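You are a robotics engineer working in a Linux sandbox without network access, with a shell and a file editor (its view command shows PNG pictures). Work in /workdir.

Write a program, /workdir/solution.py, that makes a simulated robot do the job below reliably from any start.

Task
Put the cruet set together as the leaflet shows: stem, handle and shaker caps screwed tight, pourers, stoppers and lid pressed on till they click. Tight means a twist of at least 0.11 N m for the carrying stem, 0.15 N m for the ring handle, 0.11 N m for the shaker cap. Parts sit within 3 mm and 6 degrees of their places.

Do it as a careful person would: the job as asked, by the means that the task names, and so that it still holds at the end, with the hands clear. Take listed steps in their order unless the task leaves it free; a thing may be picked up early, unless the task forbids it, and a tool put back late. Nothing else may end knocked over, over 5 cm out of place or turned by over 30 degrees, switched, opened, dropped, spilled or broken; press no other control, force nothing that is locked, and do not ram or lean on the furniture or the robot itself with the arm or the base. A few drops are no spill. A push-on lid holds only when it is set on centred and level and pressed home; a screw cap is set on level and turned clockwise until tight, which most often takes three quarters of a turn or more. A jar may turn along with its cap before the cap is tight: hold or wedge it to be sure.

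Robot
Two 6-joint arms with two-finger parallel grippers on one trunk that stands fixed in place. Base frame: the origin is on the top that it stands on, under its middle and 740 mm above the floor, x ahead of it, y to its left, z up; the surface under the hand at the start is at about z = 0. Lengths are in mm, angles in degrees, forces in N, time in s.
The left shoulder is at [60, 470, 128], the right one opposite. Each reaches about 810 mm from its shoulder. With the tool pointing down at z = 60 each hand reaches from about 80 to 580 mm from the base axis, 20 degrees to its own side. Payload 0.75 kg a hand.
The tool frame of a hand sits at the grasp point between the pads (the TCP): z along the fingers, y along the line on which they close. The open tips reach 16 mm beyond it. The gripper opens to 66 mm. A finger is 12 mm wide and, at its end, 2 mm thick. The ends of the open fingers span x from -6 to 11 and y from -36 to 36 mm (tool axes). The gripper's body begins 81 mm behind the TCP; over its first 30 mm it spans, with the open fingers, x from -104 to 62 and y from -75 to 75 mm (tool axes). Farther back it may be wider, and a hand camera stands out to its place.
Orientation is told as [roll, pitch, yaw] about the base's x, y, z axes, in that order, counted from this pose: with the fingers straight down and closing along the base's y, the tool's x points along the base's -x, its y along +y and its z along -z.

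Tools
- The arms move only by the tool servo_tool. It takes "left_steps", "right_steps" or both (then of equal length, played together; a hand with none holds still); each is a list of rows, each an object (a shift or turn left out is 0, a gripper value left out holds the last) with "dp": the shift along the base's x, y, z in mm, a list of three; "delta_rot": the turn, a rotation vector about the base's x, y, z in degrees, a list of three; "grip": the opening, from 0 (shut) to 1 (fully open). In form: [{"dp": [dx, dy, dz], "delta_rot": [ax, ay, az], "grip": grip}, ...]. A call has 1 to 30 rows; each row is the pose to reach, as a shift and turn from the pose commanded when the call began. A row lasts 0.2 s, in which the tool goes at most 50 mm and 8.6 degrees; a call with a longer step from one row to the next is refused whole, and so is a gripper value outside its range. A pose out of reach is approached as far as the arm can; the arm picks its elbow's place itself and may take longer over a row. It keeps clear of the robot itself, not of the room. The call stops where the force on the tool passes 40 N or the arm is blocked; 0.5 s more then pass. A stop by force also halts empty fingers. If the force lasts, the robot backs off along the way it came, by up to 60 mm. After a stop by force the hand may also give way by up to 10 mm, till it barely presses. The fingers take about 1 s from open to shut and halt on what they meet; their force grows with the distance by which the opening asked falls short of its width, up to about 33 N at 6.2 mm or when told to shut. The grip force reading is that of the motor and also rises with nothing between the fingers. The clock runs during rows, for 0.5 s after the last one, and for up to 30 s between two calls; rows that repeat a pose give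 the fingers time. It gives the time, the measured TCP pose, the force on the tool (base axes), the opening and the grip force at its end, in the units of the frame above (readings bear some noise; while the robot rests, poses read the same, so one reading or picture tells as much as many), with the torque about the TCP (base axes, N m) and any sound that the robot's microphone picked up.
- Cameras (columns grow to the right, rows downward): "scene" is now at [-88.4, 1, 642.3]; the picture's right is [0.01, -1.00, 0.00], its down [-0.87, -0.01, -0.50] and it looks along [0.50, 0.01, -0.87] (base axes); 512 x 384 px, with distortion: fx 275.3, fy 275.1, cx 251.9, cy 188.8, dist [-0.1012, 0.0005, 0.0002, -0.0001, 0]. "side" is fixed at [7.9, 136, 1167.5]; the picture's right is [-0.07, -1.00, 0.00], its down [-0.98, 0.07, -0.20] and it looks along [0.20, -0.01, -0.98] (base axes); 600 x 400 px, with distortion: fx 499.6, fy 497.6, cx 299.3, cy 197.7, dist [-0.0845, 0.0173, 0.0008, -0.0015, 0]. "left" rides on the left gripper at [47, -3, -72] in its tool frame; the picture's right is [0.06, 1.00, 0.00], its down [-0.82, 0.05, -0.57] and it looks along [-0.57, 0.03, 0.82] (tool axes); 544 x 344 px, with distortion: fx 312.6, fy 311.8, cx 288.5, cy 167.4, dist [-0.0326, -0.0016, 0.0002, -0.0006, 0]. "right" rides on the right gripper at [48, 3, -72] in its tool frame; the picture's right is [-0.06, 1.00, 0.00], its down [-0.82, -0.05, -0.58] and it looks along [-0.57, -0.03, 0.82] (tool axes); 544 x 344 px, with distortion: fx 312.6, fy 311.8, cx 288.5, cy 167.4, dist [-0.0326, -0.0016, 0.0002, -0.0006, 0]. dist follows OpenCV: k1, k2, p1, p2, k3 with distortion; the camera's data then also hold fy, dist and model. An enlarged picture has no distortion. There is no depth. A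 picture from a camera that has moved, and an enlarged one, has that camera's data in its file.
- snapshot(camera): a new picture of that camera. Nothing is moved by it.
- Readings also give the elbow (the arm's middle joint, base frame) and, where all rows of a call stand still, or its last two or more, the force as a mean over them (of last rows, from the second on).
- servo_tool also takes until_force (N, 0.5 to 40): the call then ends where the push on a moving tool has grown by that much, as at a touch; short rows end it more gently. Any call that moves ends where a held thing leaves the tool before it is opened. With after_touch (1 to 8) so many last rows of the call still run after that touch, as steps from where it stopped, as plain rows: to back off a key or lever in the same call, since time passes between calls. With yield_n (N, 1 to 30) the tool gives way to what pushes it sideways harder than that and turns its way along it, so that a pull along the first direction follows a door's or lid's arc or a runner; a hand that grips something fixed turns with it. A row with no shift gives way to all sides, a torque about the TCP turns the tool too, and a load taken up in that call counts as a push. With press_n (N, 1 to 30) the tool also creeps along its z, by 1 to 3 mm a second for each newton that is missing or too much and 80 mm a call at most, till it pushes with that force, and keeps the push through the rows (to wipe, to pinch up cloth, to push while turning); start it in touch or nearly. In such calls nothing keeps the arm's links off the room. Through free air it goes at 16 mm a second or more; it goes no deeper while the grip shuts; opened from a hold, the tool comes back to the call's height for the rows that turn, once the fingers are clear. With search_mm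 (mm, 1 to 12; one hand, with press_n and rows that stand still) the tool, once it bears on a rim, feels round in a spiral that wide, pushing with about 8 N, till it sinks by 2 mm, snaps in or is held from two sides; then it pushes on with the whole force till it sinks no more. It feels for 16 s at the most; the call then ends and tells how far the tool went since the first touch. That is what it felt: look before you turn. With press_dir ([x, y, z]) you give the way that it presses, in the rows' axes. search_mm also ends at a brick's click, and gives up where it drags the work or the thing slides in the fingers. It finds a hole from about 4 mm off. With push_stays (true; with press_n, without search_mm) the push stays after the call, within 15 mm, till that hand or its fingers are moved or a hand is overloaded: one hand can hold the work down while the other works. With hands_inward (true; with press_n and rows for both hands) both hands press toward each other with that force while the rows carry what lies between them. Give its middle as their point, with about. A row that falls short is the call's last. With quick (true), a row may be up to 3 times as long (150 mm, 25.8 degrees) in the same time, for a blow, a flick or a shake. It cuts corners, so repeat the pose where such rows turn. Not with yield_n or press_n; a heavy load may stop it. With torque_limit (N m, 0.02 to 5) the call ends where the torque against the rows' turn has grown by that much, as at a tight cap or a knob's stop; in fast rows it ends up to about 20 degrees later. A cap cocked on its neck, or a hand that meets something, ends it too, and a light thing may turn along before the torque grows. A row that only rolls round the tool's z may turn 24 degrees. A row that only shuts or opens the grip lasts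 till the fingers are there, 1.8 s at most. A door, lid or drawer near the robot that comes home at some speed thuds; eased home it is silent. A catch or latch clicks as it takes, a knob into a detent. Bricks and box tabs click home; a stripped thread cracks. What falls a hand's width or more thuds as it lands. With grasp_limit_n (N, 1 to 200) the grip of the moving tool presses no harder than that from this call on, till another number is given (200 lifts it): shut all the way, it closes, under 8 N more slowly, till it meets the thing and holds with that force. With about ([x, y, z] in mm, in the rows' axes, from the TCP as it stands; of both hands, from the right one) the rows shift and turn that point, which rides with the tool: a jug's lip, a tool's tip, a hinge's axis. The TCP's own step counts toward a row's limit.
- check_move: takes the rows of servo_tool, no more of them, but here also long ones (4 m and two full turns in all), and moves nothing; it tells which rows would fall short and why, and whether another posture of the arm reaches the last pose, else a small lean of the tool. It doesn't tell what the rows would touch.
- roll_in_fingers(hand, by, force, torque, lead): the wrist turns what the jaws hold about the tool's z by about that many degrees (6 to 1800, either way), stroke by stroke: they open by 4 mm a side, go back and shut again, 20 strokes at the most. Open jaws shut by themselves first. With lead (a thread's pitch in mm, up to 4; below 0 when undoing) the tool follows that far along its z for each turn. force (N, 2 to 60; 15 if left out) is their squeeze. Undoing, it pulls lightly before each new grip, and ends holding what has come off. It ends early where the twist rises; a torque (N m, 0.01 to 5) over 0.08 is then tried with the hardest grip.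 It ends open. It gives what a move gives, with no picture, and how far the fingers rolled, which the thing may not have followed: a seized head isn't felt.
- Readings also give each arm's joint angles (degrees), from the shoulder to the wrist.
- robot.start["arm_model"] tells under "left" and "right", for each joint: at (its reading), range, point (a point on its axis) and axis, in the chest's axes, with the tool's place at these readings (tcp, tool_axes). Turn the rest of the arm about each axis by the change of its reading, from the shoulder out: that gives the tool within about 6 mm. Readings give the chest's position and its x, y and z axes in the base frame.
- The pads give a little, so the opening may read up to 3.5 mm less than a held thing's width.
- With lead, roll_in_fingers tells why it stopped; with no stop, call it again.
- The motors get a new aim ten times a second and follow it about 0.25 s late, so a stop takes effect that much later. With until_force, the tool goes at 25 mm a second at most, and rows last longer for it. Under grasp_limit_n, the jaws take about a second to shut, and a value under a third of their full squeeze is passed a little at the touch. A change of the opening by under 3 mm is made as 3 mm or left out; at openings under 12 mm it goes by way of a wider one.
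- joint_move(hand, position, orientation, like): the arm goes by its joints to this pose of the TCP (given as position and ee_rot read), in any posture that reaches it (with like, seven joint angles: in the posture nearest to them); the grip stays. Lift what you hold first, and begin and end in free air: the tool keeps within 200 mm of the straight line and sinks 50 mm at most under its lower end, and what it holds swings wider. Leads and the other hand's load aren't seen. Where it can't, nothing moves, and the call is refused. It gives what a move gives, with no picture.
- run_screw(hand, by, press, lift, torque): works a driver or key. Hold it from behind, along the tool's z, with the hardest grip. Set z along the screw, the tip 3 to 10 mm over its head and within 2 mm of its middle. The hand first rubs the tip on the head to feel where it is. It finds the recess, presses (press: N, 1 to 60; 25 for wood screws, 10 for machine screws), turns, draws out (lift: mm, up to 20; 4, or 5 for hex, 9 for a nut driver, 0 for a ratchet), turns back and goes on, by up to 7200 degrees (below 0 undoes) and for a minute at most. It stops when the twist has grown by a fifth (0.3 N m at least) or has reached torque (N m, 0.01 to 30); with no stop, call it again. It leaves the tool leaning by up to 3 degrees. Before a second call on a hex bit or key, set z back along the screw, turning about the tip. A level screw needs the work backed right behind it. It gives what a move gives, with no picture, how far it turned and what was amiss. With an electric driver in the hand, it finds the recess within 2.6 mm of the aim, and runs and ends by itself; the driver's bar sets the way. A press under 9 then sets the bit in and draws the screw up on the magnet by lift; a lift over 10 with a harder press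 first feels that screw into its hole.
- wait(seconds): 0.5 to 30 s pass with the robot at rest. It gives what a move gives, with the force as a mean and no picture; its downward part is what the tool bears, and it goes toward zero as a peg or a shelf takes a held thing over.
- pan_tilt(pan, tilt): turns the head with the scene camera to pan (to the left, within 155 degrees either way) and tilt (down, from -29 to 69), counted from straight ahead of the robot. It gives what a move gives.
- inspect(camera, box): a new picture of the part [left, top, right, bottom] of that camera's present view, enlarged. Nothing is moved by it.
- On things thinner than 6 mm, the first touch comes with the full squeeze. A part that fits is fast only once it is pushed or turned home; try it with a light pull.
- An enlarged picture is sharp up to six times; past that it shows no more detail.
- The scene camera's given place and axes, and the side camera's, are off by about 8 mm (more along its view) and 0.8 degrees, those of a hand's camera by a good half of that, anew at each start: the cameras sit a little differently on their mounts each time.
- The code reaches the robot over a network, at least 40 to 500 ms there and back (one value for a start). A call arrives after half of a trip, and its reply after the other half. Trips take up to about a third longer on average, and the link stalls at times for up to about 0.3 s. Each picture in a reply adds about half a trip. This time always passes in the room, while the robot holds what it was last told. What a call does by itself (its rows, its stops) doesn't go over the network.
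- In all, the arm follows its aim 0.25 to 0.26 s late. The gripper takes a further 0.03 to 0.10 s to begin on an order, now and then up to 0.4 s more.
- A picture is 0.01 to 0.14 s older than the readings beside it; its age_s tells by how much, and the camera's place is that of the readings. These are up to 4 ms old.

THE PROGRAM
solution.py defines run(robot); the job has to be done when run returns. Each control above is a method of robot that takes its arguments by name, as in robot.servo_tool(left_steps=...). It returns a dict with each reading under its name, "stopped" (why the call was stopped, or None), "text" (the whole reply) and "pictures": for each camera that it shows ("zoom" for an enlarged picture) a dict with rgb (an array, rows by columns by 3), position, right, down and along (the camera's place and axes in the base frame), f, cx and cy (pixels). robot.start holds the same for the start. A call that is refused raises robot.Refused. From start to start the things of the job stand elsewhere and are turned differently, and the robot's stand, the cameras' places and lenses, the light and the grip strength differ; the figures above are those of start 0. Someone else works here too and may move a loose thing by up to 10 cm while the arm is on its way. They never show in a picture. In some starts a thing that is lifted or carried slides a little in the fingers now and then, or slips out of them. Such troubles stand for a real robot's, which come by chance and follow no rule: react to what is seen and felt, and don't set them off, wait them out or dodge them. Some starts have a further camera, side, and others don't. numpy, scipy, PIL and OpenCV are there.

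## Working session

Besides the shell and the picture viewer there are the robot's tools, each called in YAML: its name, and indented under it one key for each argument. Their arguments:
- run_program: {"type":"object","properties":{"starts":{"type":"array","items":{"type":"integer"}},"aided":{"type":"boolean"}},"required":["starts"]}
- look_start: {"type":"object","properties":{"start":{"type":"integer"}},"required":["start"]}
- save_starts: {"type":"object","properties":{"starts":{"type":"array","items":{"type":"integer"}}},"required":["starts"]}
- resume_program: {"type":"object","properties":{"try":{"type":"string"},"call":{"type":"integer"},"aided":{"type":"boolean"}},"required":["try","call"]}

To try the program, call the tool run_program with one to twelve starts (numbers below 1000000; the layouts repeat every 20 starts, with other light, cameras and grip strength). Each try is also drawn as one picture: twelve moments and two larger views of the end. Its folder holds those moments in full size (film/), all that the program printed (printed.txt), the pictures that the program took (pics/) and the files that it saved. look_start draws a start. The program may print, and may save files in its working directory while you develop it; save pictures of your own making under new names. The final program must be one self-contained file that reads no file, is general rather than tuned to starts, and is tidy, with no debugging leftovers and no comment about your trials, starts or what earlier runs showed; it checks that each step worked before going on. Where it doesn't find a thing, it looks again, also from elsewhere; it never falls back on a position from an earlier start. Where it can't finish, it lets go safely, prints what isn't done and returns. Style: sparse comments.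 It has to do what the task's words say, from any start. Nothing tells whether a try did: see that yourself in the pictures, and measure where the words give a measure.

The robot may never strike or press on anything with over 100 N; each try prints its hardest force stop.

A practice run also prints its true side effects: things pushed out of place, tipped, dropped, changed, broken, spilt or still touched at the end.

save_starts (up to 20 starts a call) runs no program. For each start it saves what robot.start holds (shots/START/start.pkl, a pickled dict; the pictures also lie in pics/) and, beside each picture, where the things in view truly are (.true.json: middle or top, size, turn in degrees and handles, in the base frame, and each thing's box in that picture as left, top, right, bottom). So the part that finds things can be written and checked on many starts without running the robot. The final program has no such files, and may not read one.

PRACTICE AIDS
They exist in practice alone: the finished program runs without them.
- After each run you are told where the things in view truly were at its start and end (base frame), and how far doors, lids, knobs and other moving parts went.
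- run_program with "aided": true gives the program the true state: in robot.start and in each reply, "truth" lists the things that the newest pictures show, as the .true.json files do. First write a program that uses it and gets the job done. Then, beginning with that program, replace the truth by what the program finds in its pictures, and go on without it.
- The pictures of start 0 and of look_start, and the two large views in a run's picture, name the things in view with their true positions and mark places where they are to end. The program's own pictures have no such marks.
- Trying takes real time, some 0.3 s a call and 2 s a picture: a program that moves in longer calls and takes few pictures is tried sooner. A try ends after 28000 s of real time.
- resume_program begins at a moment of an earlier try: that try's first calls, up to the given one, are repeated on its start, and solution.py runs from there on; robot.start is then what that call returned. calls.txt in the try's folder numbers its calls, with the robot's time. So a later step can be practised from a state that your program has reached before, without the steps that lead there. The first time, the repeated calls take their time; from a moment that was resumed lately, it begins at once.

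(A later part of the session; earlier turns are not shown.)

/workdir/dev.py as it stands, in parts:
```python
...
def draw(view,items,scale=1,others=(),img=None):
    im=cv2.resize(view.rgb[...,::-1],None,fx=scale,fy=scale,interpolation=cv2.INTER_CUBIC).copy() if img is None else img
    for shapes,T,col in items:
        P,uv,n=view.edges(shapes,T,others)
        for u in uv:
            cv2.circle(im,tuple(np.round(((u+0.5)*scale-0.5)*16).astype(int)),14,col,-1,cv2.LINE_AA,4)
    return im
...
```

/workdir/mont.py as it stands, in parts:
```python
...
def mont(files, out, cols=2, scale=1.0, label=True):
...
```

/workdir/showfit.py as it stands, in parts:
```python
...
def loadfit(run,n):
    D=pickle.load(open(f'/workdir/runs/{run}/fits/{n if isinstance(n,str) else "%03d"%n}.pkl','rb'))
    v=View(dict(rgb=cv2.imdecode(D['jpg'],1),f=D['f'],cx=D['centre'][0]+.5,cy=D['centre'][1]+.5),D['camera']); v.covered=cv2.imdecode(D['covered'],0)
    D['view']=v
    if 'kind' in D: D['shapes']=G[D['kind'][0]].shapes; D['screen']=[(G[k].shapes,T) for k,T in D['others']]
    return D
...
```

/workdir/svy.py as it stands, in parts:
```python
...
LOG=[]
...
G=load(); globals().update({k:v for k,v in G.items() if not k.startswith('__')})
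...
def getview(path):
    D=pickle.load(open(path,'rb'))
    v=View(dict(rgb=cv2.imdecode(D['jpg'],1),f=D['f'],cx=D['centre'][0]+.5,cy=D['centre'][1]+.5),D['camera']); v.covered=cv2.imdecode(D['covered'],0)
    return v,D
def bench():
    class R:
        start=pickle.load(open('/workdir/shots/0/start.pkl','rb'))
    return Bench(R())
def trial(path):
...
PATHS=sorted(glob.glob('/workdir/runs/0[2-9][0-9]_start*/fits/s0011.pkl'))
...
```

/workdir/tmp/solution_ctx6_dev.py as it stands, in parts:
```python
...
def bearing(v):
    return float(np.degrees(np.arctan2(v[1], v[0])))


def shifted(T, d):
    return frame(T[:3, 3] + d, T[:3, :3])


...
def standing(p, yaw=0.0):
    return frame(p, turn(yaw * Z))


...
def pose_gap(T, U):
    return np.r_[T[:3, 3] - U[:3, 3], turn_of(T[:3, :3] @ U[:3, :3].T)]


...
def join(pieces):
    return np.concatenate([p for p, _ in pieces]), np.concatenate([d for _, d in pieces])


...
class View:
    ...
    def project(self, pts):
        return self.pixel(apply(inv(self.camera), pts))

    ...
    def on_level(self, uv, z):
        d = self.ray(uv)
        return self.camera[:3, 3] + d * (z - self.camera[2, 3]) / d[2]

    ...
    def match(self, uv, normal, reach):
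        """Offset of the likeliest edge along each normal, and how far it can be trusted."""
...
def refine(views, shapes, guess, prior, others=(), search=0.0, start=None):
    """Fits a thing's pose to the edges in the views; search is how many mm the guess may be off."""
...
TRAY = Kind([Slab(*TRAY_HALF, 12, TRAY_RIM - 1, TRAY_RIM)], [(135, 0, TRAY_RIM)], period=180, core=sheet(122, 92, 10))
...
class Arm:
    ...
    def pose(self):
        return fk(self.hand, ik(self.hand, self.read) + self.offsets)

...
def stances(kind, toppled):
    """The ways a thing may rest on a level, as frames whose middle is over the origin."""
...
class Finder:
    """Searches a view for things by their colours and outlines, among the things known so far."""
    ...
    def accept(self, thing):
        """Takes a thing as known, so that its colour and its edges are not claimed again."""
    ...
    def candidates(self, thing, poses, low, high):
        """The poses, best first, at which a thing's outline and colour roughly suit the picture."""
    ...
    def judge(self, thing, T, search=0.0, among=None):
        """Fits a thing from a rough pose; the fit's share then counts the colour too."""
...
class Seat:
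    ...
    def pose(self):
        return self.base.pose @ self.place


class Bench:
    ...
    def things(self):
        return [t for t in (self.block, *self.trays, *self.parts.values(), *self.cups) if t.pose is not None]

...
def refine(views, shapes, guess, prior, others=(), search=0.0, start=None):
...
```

```bash
cd /workdir && python3 showfit.py 024_start187 tmp/a.png 3 0.95 27 024_start189:30 155 31 024_start186:24 024_start181:20; grep -h 'fit .* OIL call' runs/024_start18[1345]/trace.txt | cut -c1-60 | awk '{printf "%s:%s ",$2,$7}'; echo; for k in OIL VINEGAR STEM SHAKER POT CAP LID RING OIL_POURER OIL_STOPPER; do echo -n "$k: "; cat runs/024_*/trace.txt | grep "fit [0-9]* $k call" | awk '{print $7}' | sort -n | awk '{a[NR]=$1} END{print NR, a[1],a[2],a[3],a[4],a[5],"5%",a[int(NR*.05)+1],"25%",a[int(NR*.25)],"50%",a[int(NR*.5)]}'; done
```

```text
27:0.64 28:0.67 29:0.61 30:0.66 32:0.64 43:0.54 30:0.63 31:0.73 32:0.69 33:0.70 35:0.69 36:0.70 37:0.69 39:0.73 40:0.65 51:0.69 27:0.57 28:0.65 29:0.62 30:0.67 32:0.63 48:0.69 27:0.66 28:0.69 29:0.70 30:0.67 32:0.66 44:0.58 
OIL: 87 0.26 0.27 0.27 0.39 0.41 5% 0.41 25% 0.64 50% 0.67
VINEGAR: 79 0.46 0.46 0.54 0.56 0.57 5% 0.56 25% 0.65 50% 0.70
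STEM: 170 0.40 0.42 0.42 0.45 0.45 5% 0.54 25% 0.66 50% 0.74
SHAKER: 138 0.07 0.49 0.50 0.54 0.55 5% 0.58 25% 0.66 50% 0.70
POT: 72 0.55 0.57 0.59 0.61 0.62 5% 0.61 25% 0.75 50% 0.81
CAP: 244 0.04 0.41 0.64 0.64 0.64 5% 0.70 25% 0.81 50% 0.85
LID: 61 0.02 0.62 0.63 0.64 0.64 5% 0.64 25% 0.78 50% 0.88
RING: 155 0.35 0.51 0.53 0.53 0.55 5% 0.57 25% 0.66 50% 0.71
OIL_POURER: 110 0.51 0.59 0.59 0.61 0.61 5% 0.62 25% 0.67 50% 0.71
OIL_STOPPER: 108 0.09 0.55 0.57 0.59 0.59 5% 0.59 25% 0.75 50% 0.84
```

View /workdir/tmp/a.png

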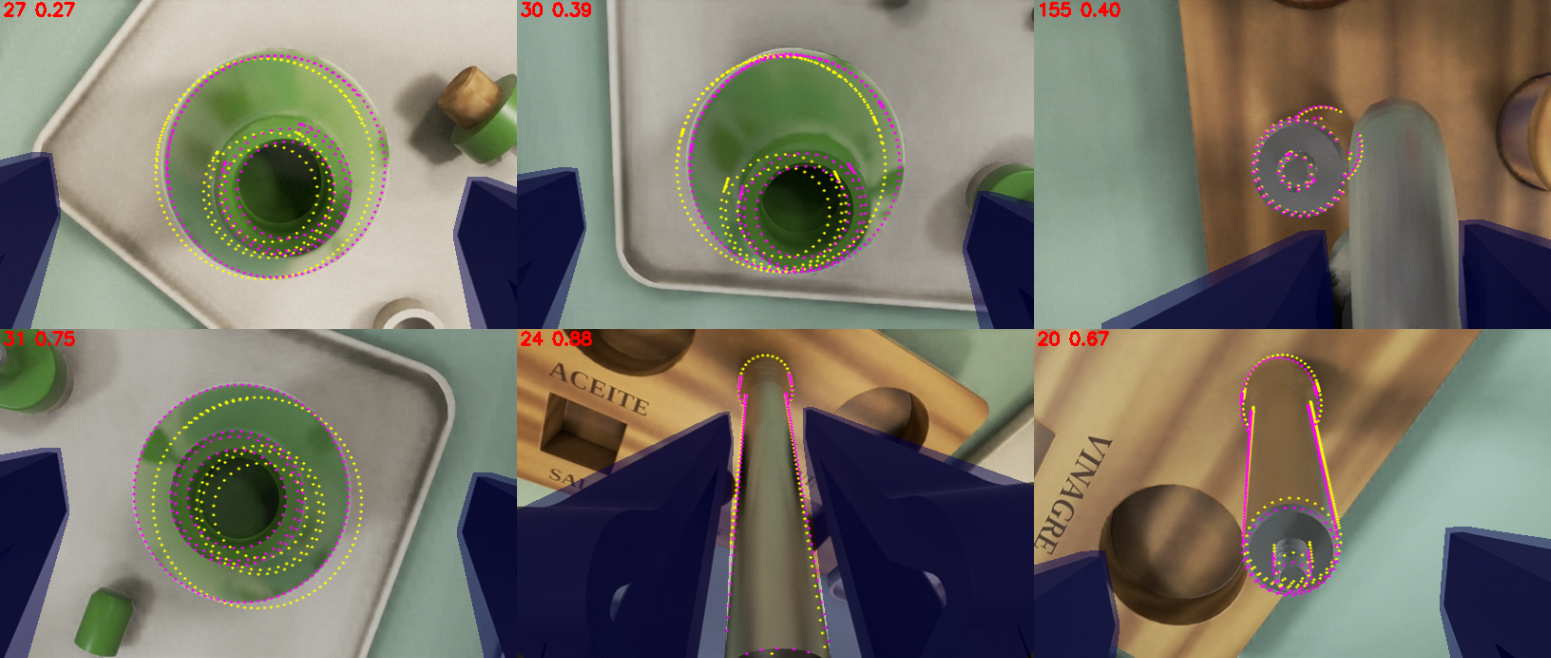

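```bash
cd /workdir && cat > tmp/x.py <<'EOF'
from svy import *
import showfit
L=[]
for d in sorted(glob.glob('runs/02[34]_start*')):
    for l in open(d+'/trace.txt'):
        m=re.match(r'\s+fit (\d+) (\S+) call \d+ share (\S+)',l)
        if m and float(m[3])<0.56 and m[2]!='BLOCK': L.append((d[5:],int(m[1]),m[2],float(m[3])))
print(len(L))
for run,n,k,s in L:
    D=showfit.loadfit(run,n); v=D['view']; T,prior=D['guess'],D['prior']; sh=G[k].shapes; scr=[(G[kk].shapes,U) for kk,U in D['others']]
    held=not scr and np.linalg.norm(np.diag(prior)[:3])>1.5
    f0=refine([v],sh,T,prior,scr,0,D['pose']); f=f0
    for it in range(2):
      c=f.pose
      for d in [a*v.camera[:3,2] for a in (-4,-2,2,4)]+[a*v.camera[:3,i] for a in (-1.5,1.5) for i in (0,1)]:
        f=max(f,refine([v],sh,T,prior,scr,0,shifted(c,d)),key=lambda f:f.share)
    p2=prior.copy(); 
    f2=refine([v],sh,T,0.3*prior,scr,0,f.pose)
    print(run[-3:],n,k,'held'*int(held),s,round(f0.share,2),'->',round(f.share,2),(f.pose-f0.pose)[:3,3].round(1),'loose',round(f2.share,2),pose_gap(f2.pose,f0.pose).round(1))
EOF
python3 - < tmp/x.py
```

```text
65
160 28 OIL held 0.54 0.55 -> 0.55 [0. 0. 0.] loose 0.55 [ 0.1 -0.1 -0.  -0.  -0.1 -0. ]
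160 40 VINEGAR  0.54 0.54 -> 0.55 [ 0. -0. -0.] loose 0.47 [-0.  -0.5  0.3 -0.3  0.  -0.2]
160 119 SHAKER held 0.52 0.52 -> 0.52 [ 0.  0. -0.] loose 0.52 [ 0.   0.1 -0.   0.1 -0.   0.2]
162 91 SHAKER held 0.51 0.52 -> 0.52 [ 0.1  0.1 -0. ] loose 0.52 [ 0.2  0.2 -0.1  0.1 -0.2 -0.3]
162 177 RING  0.38 0.38 -> 0.39 [-0.   0.1 -0.1] loose 0.48 [ 1.9  2.6 -2.4 -0.  -1.8  1.4]
173 14 STEM held 0.55 0.55 -> 0.55 [ 0.  0. -0.] loose 0.55 [ 0.   0.  -0.1 -0.1 -0.1  0. ]
175 32 VINEGAR  0.54 0.54 -> 0.54 [-0. -0. -0.] loose 0.44 [ 0.4 -1.   0.  -0.6 -0.2  3.4]
175 80 SHAKER held 0.45 0.45 -> 0.45 [ 0. -0. -0.] loose 0.46 [ 0.1 -0.1 -0.  -0.1 -0.1 -0.3]
175 81 SHAKER held 0.54 0.54 -> 0.54 [-0.  0.  0.] loose 0.55 [ 0.   0.   0.1  0.  -0.   0.6]
175 104 SHAKER  0.0 0.0 -> 0.0 [0. 0. 0.] loose 0.0 [0. 0. 0. 0. 0. 0.]
175 107 SHAKER  0.0 0.0 -> 0.0 [0. 0. 0.] loose 0.0 [0. 0. 0. 0. 0. 0.]
175 110 SHAKER  0.44 0.4 -> 0.43 [ 0.2 -0.2  0. ] loose 0.42 [-0.6  0.9 -0.   0.   0.  -4.5]
175 114 SHAKER  0.41 0.41 -> 0.41 [0. 0. 0.] loose 0.4 [-0.1  0.1  0.   0.   0.  -0.8]
175 118 SHAKER  0.53 0.53 -> 0.53 [ 0. -0.  0.] loose 0.52 [ 0.  0.  0.  0. -0. -0.]
175 122 SHAKER  0.52 0.53 -> 0.56 [-0.1  0.3 -0. ] loose 0.56 [-0.1  0.3 -0.  -0.   0.  -1.2]
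175 131 SHAKER  0.0 0.0 -> 0.0 [0. 0. 0.] loose 0.0 [0. 0. 0. 0. 0. 0.]
175 134 SHAKER  0.0 0.0 -> 0.0 [0. 0. 0.] loose 0.0 [0. 0. 0. 0. 0. 0.]
175 137 SHAKER  0.0 0.0 -> 0.0 [0. 0. 0.] loose 0.0 [0. 0. 0. 0. 0. 0.]
175 165 POT  0.17 0.18 -> 0.18 [0. 0. 0.] loose 0.18 [-0.  0. -0.  0. -0. -0.]
175 168 POT  0.5 0.5 -> 0.81 [-0.3  1.2  0. ] loose 0.0 [ 0.2  1.1 -0.5  0.  -0.   0.1]
175 175 STEM  0.32 0.33 -> 0.34 [ 0.8 -1.1 -0. ] loose 0.33 [ 0.8 -1.   0.  -0.  -0.   0. ]
175 178 STEM  0.38 0.38 -> 0.38 [0. 0. 0.] loose 0.4 [-0.  0.  0.  0.  0.  0.]
175 181 STEM  0.3 0.3 -> 0.3 [0. 0. 0.] loose 0.3 [ 0.  0.  0. -0.  0.  0.]
175 184 RING  0.44 0.44 -> 0.65 [-4.8 -0.1 -0.3] loose 0.65 [-5.  -0.2 -0.   1.6 -2.9 -4.3]
175 185 RING  0.54 0.54 -> 0.66 [ 0.2 -0.3 -1.5] loose 0.64 [ 0.2 -0.3 -1.4  4.4 -2.7  1. ]
175 186 RING  0.48 0.48 -> 0.66 [ 0.4 -0.1 -2.2] loose 0.66 [ 0.4 -0.2 -2.   4.1 -3.4  0.8]
181 43 OIL  0.54 0.53 -> 0.63 [-0.6  0.3 -0.2] loose 0.61 [ 0.3  0.3  0.3  0.5 -0.4 -1.7]
184 33 VINEGAR  0.54 0.53 -> 0.56 [-1.1 -0.7  1.5] loose 0.52 [ 0.1 -1.2  2.  -0.3 -0.  -1.4]
184 82 SHAKER held 0.5 0.47 -> 0.56 [ 1.3 -0.2  1.3] loose 0.56 [ 1.3 -0.1  1.4 -0.2 -2.1 -0.5]
184 86 CAP  0.41 0.42 -> 0.42 [0. 0. 0.] loose 0.42 [-0.   0.  -0.  -0.  -0.1 -0.1]
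185 14 STEM held 0.47 0.48 -> 0.49 [ 0.2  0.  -0.5] loose 0.49 [ 0.1 -0.1 -0.2 -1.5 -0.1  0.3]
185 78 VINEGAR_STOPPER  0.55 0.54 -> 0.55 [-0.  0.  0.] loose 0.55 [-0.   0.1  0.   0.2  0.1  0. ]
185 79 SHAKER  0.07 0.08 -> 0.11 [-0.8  4.9  0. ] loose 0.12 [-0.4  4.8 -0.2 -0.3 -0.  -0.5]
185 88 SHAKER held 0.55 0.56 -> 0.56 [-0. -0. -0.] loose 0.56 [-0. -0.  0. -0.  0. -0.]
185 138 STEM  0.54 0.54 -> 0.54 [ 0. -0.  0.] loose 0.54 [0.  0.  0.3 0.  0.  0. ]
187 25 OIL  0.26 0.26 -> 0.49 [-4.5  0.1 -0.5] loose 0.53 [-5.1 -0.4  0.1 -0.8  0.6  0.2]
187 26 OIL  0.27 0.27 -> 0.27 [-0.1 -0.1  0.4] loose 0.28 [-0.  -0.1  0.3 -0.3  0.7  0.2]
187 27 OIL  0.27 0.34 -> 0.49 [ 1.8 -0.5  1.5] loose 0.47 [ 2.  -0.3  0.8 -0.  -1.  -7. ]
187 28 OIL  0.41 0.42 -> 0.57 [ 0.3 -0.1  2. ] loose 0.76 [ 0.4 -1.   3.3 -0.8  0.3 -2.1]
189 14 STEM held 0.42 0.42 -> 0.47 [-1.4 -0.4 -0.7] loose 0.48 [ 1.   0.3  6.6 -1.1  1.9 -0.1]
189 22 STEM  0.48 0.48 -> 0.48 [ 0.  0. -0.] loose 0.47 [-0.   0.   0.3  0.  -0.1  0. ]
189 30 OIL  0.39 0.37 -> 0.46 [ 0.4 -0.2  0.4] loose 0.64 [-0.1 -1.   3.7  0.2 -0.  -0.7]
189 44 OIL_POURER  0.51 0.5 -> 0.52 [-0.3 -0.1  0.4] loose 0.61 [-0.6 -0.   1.1  0.   0.1  6.2]
189 155 STEM  0.4 0.4 -> 0.42 [ 0.  -0.1  0.1] loose 0.41 [ 0.  -0.1  0.1 -0.1 -0.1  0. ]
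189 158 STEM  0.42 0.42 -> 0.43 [-0.  0.  0.] loose 0.42 [ 0. -0.  0.  0. -0.  0.]
189 162 STEM  0.45 0.44 -> 0.44 [0. 0. 0.] loose 0.43 [ 0.   0.  -0.4  0.   0.1  0. ]
189 166 RING  0.53 0.52 -> 0.53 [-0.  0.  0.] loose 0.55 [-0.3  0.1  0.5  0.2  0.1 -0.1]
190 37 VINEGAR  0.46 0.46 -> 0.46 [ 0.  -0.2  0.1] loose 0.47 [ 0.2 -0.6  0.9 -0.2 -0.2 -4.6]
190 64 OIL_STOPPER  0.09 0.1 -> 0.1 [-0.4  0.4 -0.1] loose 0.1 [-0.2  0.2 -0.3  0.5 -0.6 -0.9]
190 103 SHAKER held 0.54 0.54 -> 0.54 [-0. -0.  0.] loose 0.54 [ 0.   0.  -0.   0.1  0.  -0.1]
190 147 RING  0.51 0.51 -> 0.51 [ 0.  0. -0.] loose 0.51 [ 0.   0.1 -0.2 -0.1 -0.  -0. ]
194 136 STEM  0.45 0.45 -> 0.46 [-0.   0.   0.2] loose 0.43 [-0.1 -0.2  0.1 -0.1  0.1 -0.1]
198 14 STEM held 0.46 0.47 -> 0.47 [-0. -0.  0.] loose 0.49 [-0.4 -0.5  1.7 -1.1  0.8 -0.2]
198 18 STEM  0.55 0.55 -> 0.55 [ 0. -0.  0.] loose 0.55 [-0.   0.   0.1 -0.  -0.  -0. ]
198 75 SHAKER held 0.49 0.47 -> 0.54 [1.1 0.1 1.2] loose 0.54 [ 1.1  0.2  1.3  0.2 -1.8 -0.4]
198 80 CAP  0.04 0.05 -> 0.07 [-1.1 -2.3  0.1] loose 0.07 [-1.2 -2.2  0.6  0.   0.   0. ]
198 106 POT held 0.55 0.55 -> 0.59 [ 1.2  1.5 -0.6] loose 0.55 [-0.1  0.1 -0.   0.   0.1 -0. ]
198 117 RING  0.53 0.54 -> 0.54 [-0.  0. -0.] loose 0.54 [ 0.   0.2  0.5 -0.1 -0.  -0. ]
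199 34 VINEGAR  0.46 0.46 -> 0.55 [ 0.2  0.7 -0.5] loose 0.44 [-0.3 -0.7  0.4 -0.4  0.1 -9.4]
199 69 OIL_STOPPER  0.55 0.55 -> 0.56 [-0.  -0.   0.1] loose 0.55 [ 0.2  0.2 -0.5  0.2 -0.1 -7.3]
199 139 LID  0.02 0.02 -> 0.02 [-1.5  1.7 -0. ] loose 0.02 [-1.6  1.7 -0.1 -0.  -0.   0. ]
199 151 STEM  0.54 0.53 -> 0.54 [ 0.   0.1 -0.9] loose 0.54 [-0.  -0.   0.1  0.  -0.  -0. ]
199 155 RING  0.55 0.55 -> 0.55 [-0. -0. -0.] loose 0.55 [ 0.   0.  -0.   0.2 -0.  -0. ]
199 159 RING  0.55 0.55 -> 0.55 [ 0. -0.  0.] loose 0.54 [-0.   0.  -0.   0.2  0.  -0. ]
199 162 RING  0.35 0.37 -> 0.66 [-0.9 -2.4  2.3] loose 0.66 [-0.9 -2.4  2.3  0.1 -0.4 -4.7]
```

```bash
cd /workdir && cat > tmp/x.py <<'EOF'
from svy import *
ims=[]
for s in ('024_start183','025_start200','023_start173','024_start186'):
    b,v,notes,cpu=trial(f'/workdir/runs/{s}/fits/s0011.pkl')
    print(s,[l for l in LOG if 'tray' in l],[(t.pose[:2,3].round(),round(bearing(t.pose[:,0]))) for t in b.trays if t.pose is not None])
    ims.append(draw(v,[(t.kind.shapes,t.pose,(255,0,255)) for t in b.things()]))
mont(ims,'tmp/a.png',2,0.65)
EOF
python3 - < tmp/x.py
```

```text
024_start183 ['   survey tray 0.9', '   survey tray 0.66'] [(array([177., 249.]), 0), (array([448., 239.]), 84)]
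025_start200 ['   survey tray 0.93', '   survey tray 0.85'] [(array([284., 199.]), 2), (array([ 285., -290.]), 8)]
023_start173 ['   survey tray 0.9', '   survey tray 0.87'] [(array([ 326., -249.]), 0), (array([320., 249.]), 0)]
024_start186 ['   survey tray 0.92', '   survey tray 0.85'] [(array([281., 194.]), 4), (array([ 275., -284.]), 175)]
```

View /workdir/tmp/a.png

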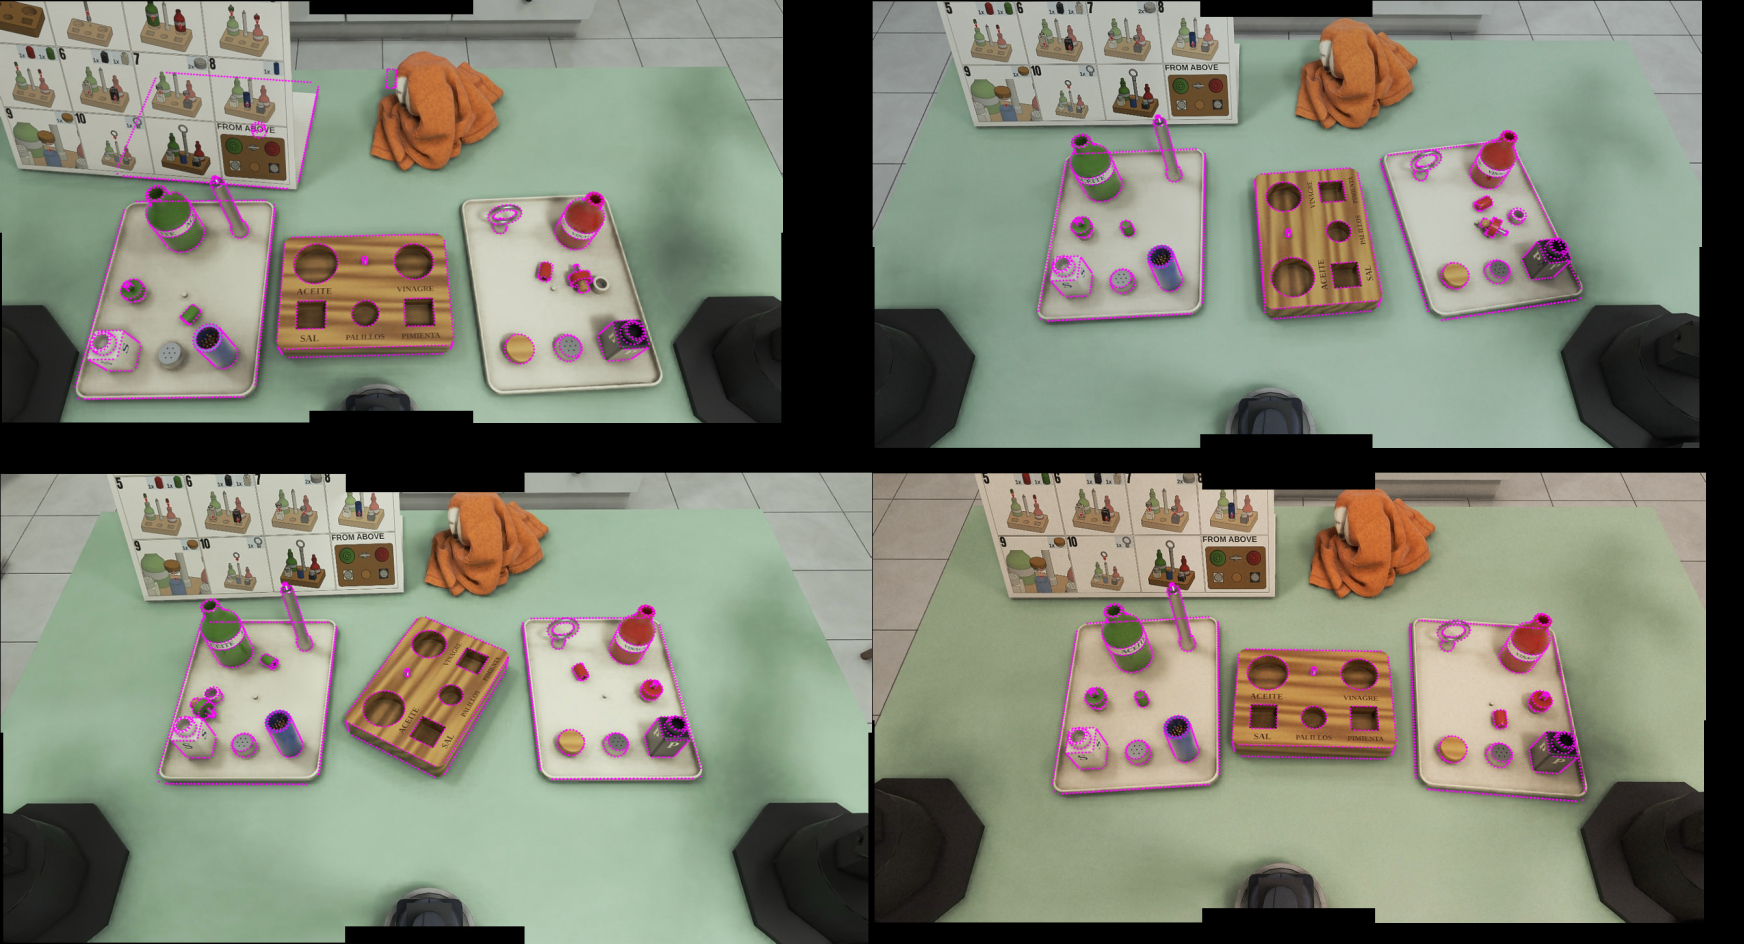

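```bash
cd /workdir && cat > tmp/x.py <<'EOF'
from svy import *
for path in PATHS:
    v,D=getview(path); f=Finder(v); b=bench(); t=D['truth']['cruet block'][0]
    b.block.pose=standing([*t['centre'][:2],0],t['yaw']); fit=f.judge(b.block,b.block.pose,20); b.block.pose=standing(v.on_level(v.project(fit.pose[:3,3]),0),bearing(fit.pose[:,0])); f.accept(b.block)
    tray=b.trays[0]; C=f.candidates(tray,stances(TRAY,False),np.array((50,-480)),np.array((520,480))); tried=[]; out=[]
    for T in C:
        if len(tried)<24 and not any(np.abs(pose_gap(T, U) / [8, 8, 8, 25, 25, 25]).max() < 1 for U in tried):
            tried.append(T); fit=f.judge(tray,T); out.append((fit.share,fit.pose[1,3]>0,fit.pose[0,3]>t['centre'][0]+120))
    print(path.split('start')[1][:3],len(C),' '.join(f"{'X' if x else 'L' if l else 'R'}{int(100*s)}" for s,l,x in out))
EOF
python3 - < tmp/x.py
```

```text
140 690 R90 L92 L55 L49 L40 R46 L56 R52 L62 R52 R32 R35 R49 L40 L35 L61 R47 R39 R27 L30 R39 R29 R25 L44
142 690 R85 L75 L91 R73 R85 R80 L69 L58 R53 L49 R55 R88 L60 L55 R57 R57 R38 L46 R32 R51 L47 R36 R33 R17
153 690 R83 L91 L78 R90 R55 L56 R61 L59 R42 L60 L38 R58 R59 R35 L40 L41 R32 L42 L50 L26 L37 R50 R35 L27
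155 690 R85 L87 L88 R63 L64 L62 L60 R58 R61 L53 L41 L40 L34 L41 R45 R33 R50 R35 L44 L28 R44 L35 R38 L53
160 690 L54 R82 L55 L34 R43 L54 R58 L59 R55 L61 R45 R31 L40 L34 R40 L40 L46 R23 R45 L25 L35 R24 R20 R28
162 690 R87 L87 L92 R57 L68 L66 R52 L48 R61 R61 L60 R59 R35 L59 R34 L36 L37 R29 L43 R38 R30 L54 R28 L52
173 690 R93 L91 L90 R83 R62 R57 L59 L52 L59 L60 R57 R43 R58 R57 R40 L38 R39 R27 L32 L37 L36 R52 R51 L30
175 690 R69 L89 R68 R62 L87 L63 L45 R63 R38 L46 L60 R44 R40 L32 R47 L36 R35 R42 L30 R33 L37 R30 L53 R31
181 690 L90 R86 L82 R56 L62 R76 L56 R49 R37 R34 L59 R43 L59 L36 L28 L33 R34 L52 R25 L42 X28 R24 L51 R40
183 690 L89 R65 L77 L62 R63 L57 L46 X66 X61 X39 X51 R58 X61 R37 X40 R52 X40 X54 X58 L47 X53 X55 X36 R26
184 690 L87 R85 R57 L62 L63 L60 L51 R54 L49 R55 R56 L33 R43 L24 R39 R50 L44 L36 R39 R36 L23 L22 L25 R32
185 690 L92 R84 L83 R79 R77 R40 L68 L58 R54 R35 R36 L46 L38 R60 L60 R26 L37 R38 R54 L34 R36 L30 R29 L41
186 690 R65 R53 L92 L85 R51 L55 R56 L63 R38 L49 R61 L62 R31 R29 L46 L54 R53 L62 R33 R29 L25 R38 R31 R22
187 690 R83 L62 L55 R56 R55 L47 R41 L58 L45 L48 R38 L61 R57 R37 L36 L30 R33 X52 R25 L34 L51 L49 R23 L41
189 690 R94 L80 L54 R94 R47 L53 R59 R45 L36 L57 R60 R37 R56 L52 R59 L39 R30 L39 L22 R29 R43 R35 L32 R34
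190 690 R94 L66 L66 R61 L65 L55 X67 X68 R33 X54 R59 X67 L40 X54 X55 R58 R59 X55 X45 X50 X42 X49 X49 X45
194 690 R88 L90 R60 L51 R50 L54 L58 L59 R60 L39 R57 L50 R38 L41 R30 R39 L36 L30 R39 L23 R22 R34 R39 R27
196 690 L86 R59 L52 R75 R50 L66 R61 L51 L53 L35 L42 R32 R33 L34 L35 L56 R28 R33 R39 R52 R26 L35 R51 L37
198 690 L85 R90 L55 L60 R83 R48 L49 R60 L30 R53 L55 L37 R52 R32 R45 R38 L42 R28 R28 R32 L32 L33 L32 R38
199 690 R59 L89 R58 L50 L61 R45 L48 R36 R34 L30 L24 R34 L59 R35 L61 L29 R35 R34 L38 R35 R40 R28 L28 L25
200 690 R85 R87 L90 L61 L55 L58 L38 R42 R28 L59 R37 L35 L61 L50 R47 L54 R33 R23 R38 R55 R30 R39 R29 L23
201 690 L92 R92 L60 R55 R91 R53 L51 L66 L56 R48 R90 R36 R44 R60 R58 L38 L60 L29 R58 R36 L47 L29 R53 L27
202 690 R54 R59 L61 L92 L68 L68 L51 R56 R39 R60 L57 L59 R34 L47 L50 R50 R32 L58 L34 L36 X53 L52 R46 L23
203 690 R92 L89 L64 L52 R60 R59 R56 X52 L56 X68 X56 R34 X44 R38 X54 X41 X59 X50 R59 X49 L33 X37 X40 X38
204 690 R90 L91 R66 L61 R54 L42 R58 L59 R39 L53 R41 L45 R32 L31 R40 R32 L27 L39 L25 R31 X38 R51 R34 L29
205 690 R83 L85 R60 L61 L48 R54 L61 L46 L57 R44 L57 R43 R38 L35 L51 L62 L53 R38 L33 R36 L23 R26 X51 R44
206 690 R83 R55 L91 L77 R92 R53 L54 R54 L63 R57 L52 R32 R48 R31 R49 R55 R61 L34 R27 L50 R56 L60 R43 L37
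207 690 R90 L88 R51 R53 L59 R53 L39 L59 R41 R57 L43 L50 L62 R39 L42 L58 L49 R31 L50 L33 R24 R28 R49 R29
208 690 L85 R85 R50 L88 L66 L64 R58 R57 L35 L38 L58 L43 R35 L50 L39 L51 R52 L49 R52 L43 R56 R28 R29 L40
209 690 R86 L89 L46 R65 R56 L50 L37 R53 L59 R37 R61 L44 L61 L58 L46 R33 L34 R53 R44 R51 R41 L43 R55 R37
210 690 R94 L92 R61 L53 L64 L46 X68 L52 X66 R35 X53 X66 L34 R54 X36 R59 X53 X55 X53 X46 X45 R36 X42 X50
211 690 R91 L92 L92 R57 L65 L65 R55 R59 R36 L59 R58 L45 R35 R29 L56 R14 R22 L31 L34 L25 L59 R38 R29 L47
```

```bash
cd /workdir && cat > tmp/x.py <<'EOF'
from svy import *
res={}
for path in PATHS:
    v,D=getview(path); f=Finder(v); b=bench(); t=D['truth']['cruet block'][0]
    b.block.pose=standing([*t['centre'][:2],0],t['yaw']); fit=f.judge(b.block,b.block.pose,20); b.block.pose=standing(v.on_level(v.project(fit.pose[:3,3]),0),bearing(fit.pose[:,0])); f.accept(b.block)
    tray=b.trays[0]; line=path.split('start')[1][:3]
    for ystep in (8,4):
      t0=time.process_time()
      C=f.candidates(tray,[standing([0,0,0],a) for a in range(0,180,ystep)],np.array((50,-480)),np.array((520,480))); tried=[]; out={0:[],1:[]}
      for T in C:
        if len(tried)<8 and not any(np.abs(pose_gap(T, U) / [8, 8, 8, 25, 25, 25]).max() < 1 for U in tried):
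            tried.append(T); fit=f.judge(tray,T); out[0].append((fit.share,fit.pose[1,3]>0))
            U=standing(v.on_level(v.project(fit.pose[:3,3]),0),bearing(fit.pose[:,0]))
            fit=max(fit,f.judge(tray,U,15),key=lambda f:f.share); out[1].append((fit.share,fit.pose[1,3]>0))
      for k in out: res.setdefault((ystep,k),[]).extend(int(100*max([s for s,l in out[k] if l==side]+[0])) for side in (0,1))
for k,r in res.items(): print(k,sorted(r)[:12])
print(time.process_time()-t0)
EOF
python3 - < tmp/x.py
```

```text
(8, 0) [59, 59, 59, 62, 65, 65, 68, 69, 75, 80, 82, 83]
(8, 1) [67, 76, 83, 83, 84, 84, 84, 85, 85, 85, 85, 87]
(4, 0) [55, 59, 60, 61, 65, 66, 69, 75, 80, 83, 83, 84]
(4, 1) [67, 83, 83, 84, 84, 84, 85, 85, 85, 85, 87, 87]
2.121728872999995
```

```bash
cd /workdir && cat > tmp/x.py <<'EOF'
from svy import *
ims=[]
for path in PATHS:
    if path.split('start')[1][:3] not in ('183','196','160','187','190','199'): continue
    v,D=getview(path); f=Finder(v); b=bench(); t=D['truth']['cruet block'][0]
    b.block.pose=standing([*t['centre'][:2],0],t['yaw']); fit=f.judge(b.block,b.block.pose,20); b.block.pose=standing(v.on_level(v.project(fit.pose[:3,3]),0),bearing(fit.pose[:,0])); f.accept(b.block)
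    tray=b.trays[0]; line=path.split('start')[1][:3]
    C=f.candidates(tray,[standing([0,0,0],a) for a in range(0,180,8)],np.array((50,-480)),np.array((520,480))); tried=[]
    for T in C:
        if len(tried)<4 and not any(np.abs(pose_gap(T, U) / [8, 8, 8, 25, 25, 25]).max() < 1 for U in tried):
            tried.append(T); fit=f.judge(tray,T); line+=f" | {T[:2,3]} {round(bearing(T[:,0]))} {int(100*fit.share)}"
            for _ in range(3):
              U=standing(v.on_level(v.project(fit.pose[:3,3]),0),bearing(fit.pose[:,0])); fit=f.judge(tray,U,15); line+=f">{int(100*fit.share)}"
            if '183' in path and T[1,3]<0: ims.append(draw(v,[(TRAY.shapes,T,(0,255,255)),(TRAY.shapes,fit.pose,(255,0,255))])[250:,650:])
    print(line)
mont(ims,'tmp/a.png',2,1.3)
EOF
python3 - < tmp/x.py
```

```text
160 | [275. 195.] 0 54>83>92>92 | [ 293. -300.] 8 82>90>90>90 | [275. 195.] 176 55>53>92>92 | [248. 159.] 88 34>54>54>54
183 | [176. 258.] 0 89>89>89>89 | [ 185. -219.] 0 65>95>95>95 | [176. 258.] 176 77>89>89>89 | [203. 258.] 0 62>62>62>62
187 | [ 302. -327.] 0 83>85>82>83 | [275. 213.] 168 62>76>76>76 | [275. 204.] 176 55>62>90>90 | [ 293. -327.] 176 56>60>83>85
190 | [ 185. -246.] 0 94>95>95>95 | [203. 249.] 0 66>66>66>66 | [176. 249.] 0 66>90>90>90 | [ 176. -246.] 176 61>89>95>95
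196 | [266. 186.] 0 86>92>93>93 | [ 293. -300.] 0 59>55>90>90 | [266. 186.] 176 52>93>93>93 | [ 284. -309.] 8 75>90>90>90
199 | [ 266. -291.] 0 59>75>81>81 | [275. 195.] 176 89>88>88>88 | [ 266. -291.] 176 58>77>81>81 | [275. 195.] 0 50>67>88>88
```

View /workdir/tmp/a.png

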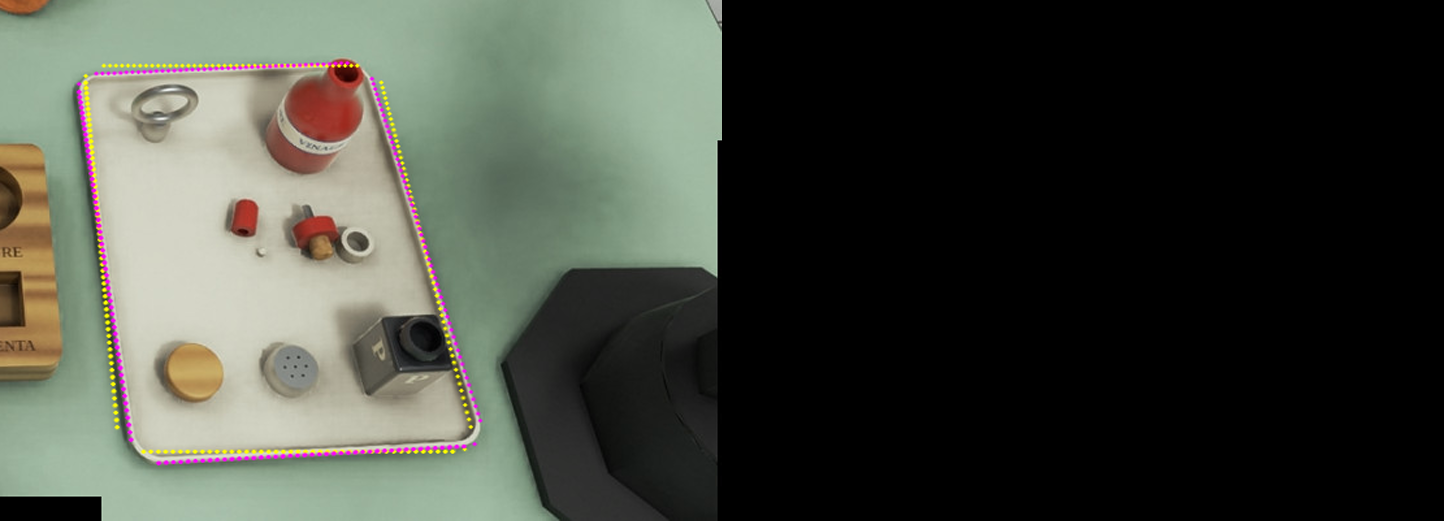

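```bash
cd /workdir && ls runs/024_start186; cat runs/024_start186/printed.txt | tail -5; python3 - <<'EOF'
import glob,re,numpy as np
# slides: fits right after which a held thing moved much
for d in sorted(glob.glob('/workdir/runs/02[034]_start*')):
    held=False; out=[]; first=False
    for l in open(d+'/trace.txt'):
        m=re.search(r' w=(\S+) g=(\S+)',l)
        if m and ' servo_tool' in l:
            h=float(m[2])>20 and float(m[1])>8
            if h and not held: first=True
            held=h
        m=re.match(r'\s+fit (\d+) (\S+) call (\d+) share (\S+) n \d+ moved \[(.*?)\]',l)
        if l.startswith('CHECKPOINT'): part=l.split()[1]
        if m and held:
            v=np.array(m[5].split(),float); kind=m[2].lower().replace('_',' ')
            if (kind in part.replace('_',' ') or kind+' cruet'==part.replace('_',' ')) and not (kind in('oil','vinegar') and 'cruet' not in part) and not (kind=='shaker' and 'cap' in part):
                if not first and (np.linalg.norm(v[:3])>2.5 or np.linalg.norm(v[3:])>4): out.append(f'{part}#{m[1]} {m[4]} {v}')
                first=False
    print(d[-3:],out)
EOF
```

```text
calls.txt
cp_oil_cruet.pkl
cp_oil_pourer.pkl
cp_oil_stopper.pkl
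cp_salt_shaker.pkl
cp_stem.pkl
cp_vinegar_cruet.pkl
cp_vinegar_pourer.pkl
cp_vinegar_stopper.pkl
film
film.png
fits
lenses.pkl
pics
printed.txt
solution.py
trace.txt
Setback: neither arm can bring the salt shaker to its place
Setback: neither arm can bring the salt shaker to its place
Setback: neither arm can bring the salt shaker to its place
Setback: neither arm can bring the salt shaker to its place
Not done: salt shaker, pepper shaker, salt cap, pepper cap, pot, lid, ring
140 []
142 ['vinegar_stopper#106 0.64 [-2.1 -0.9  1.1 -0.3  0.8 -0. ]', 'vinegar_stopper#107 0.66 [ 2.1  0.9 -1.1  0.6 -0.1 -0. ]']
153 []
155 ['vinegar_cruet#37 0.80 [ 1.9  0.9 -2.3  0.6 -1.2 -0. ]']
160 ['ring#175 0.70 [ 0.5 -1.2  0.2 -4.3 -0.8 -0.3]']
162 ['salt_cap#100 0.91 [ 0.1  0.6  0.3  4.5 -1.   0.2]', 'salt_cap#101 0.96 [ 0.2  0.7  0.2  4.4 -1.3  0.1]', 'salt_cap#102 0.93 [ 0.2  0.8  0.3  4.9 -1.5  0.1]', 'pot#128 0.83 [-3.5  1.4  0.1  1.4  3.3 -0.1]', 'pot#130 0.84 [-3.2  1.2  0.2  1.1  3.1 -0. ]', 'pot#133 0.83 [-3.   0.9  0.2  0.9  2.9 -0. ]', 'pot#140 0.73 [-2.6  0.8 -0.7  0.7  2.5  0. ]', 'pot#141 0.80 [-8.1  2.7  0.3  2.4  7.3 -0.1]', 'pot#142 0.78 [ 6.8  2.3  2.4  2.  -5.9 -0.1]']
173 []
175 ['stem#17 0.79 [-1.   2.5 -0.4  1.9  0.7 -0.1]', 'salt_shaker#75 0.67 [-0.2 -1.2 -3.5 -1.5  0.4 -0.3]', 'pepper_cap#125 0.90 [-0.4 -0.3  0.  -2.5  3.3  0.2]']
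181 ['salt_shaker#75 0.60 [ 3.3  0.5 -1.3  0.5 -3.8 -0.5]']
183 []
184 ['pot#116 0.63 [ 5.2 -3.6 -1.2 -2.8 -4.1 -0. ]', 'pot#117 0.72 [ 6.  -0.1  1.7 -0.  -4.9  0.1]']
185 []
186 []
187 []
189 ['ring#157 0.72 [-3.8 -1.2 -1.1 -1.2  5.  -3.2]', 'ring#159 0.79 [ 3.2 -0.3  0.8 -0.3 -2.7 -0.3]']
190 ['vinegar_cruet#39 0.61 [ 0.7  3.8 -0.   2.5 -0.5 -0.1]', 'vinegar_cruet#40 0.57 [-1.4  2.2  0.1  1.5  1.   0.2]', 'pepper_cap#125 0.87 [ 0.2  0.  -3.5 -0.3 -0.3  0.1]']
194 []
196 ['oil_cruet#29 0.71 [ 1.4  0.7 -4.5 -0.  -0.2  0. ]']
198 ['stem#15 0.76 [ 1.5  2.1 -3.3  1.9 -1.4  0.1]']
199 ['salt_shaker#93 0.78 [-0.5  0.2 -4.   0.   0.5 -0.8]']
```

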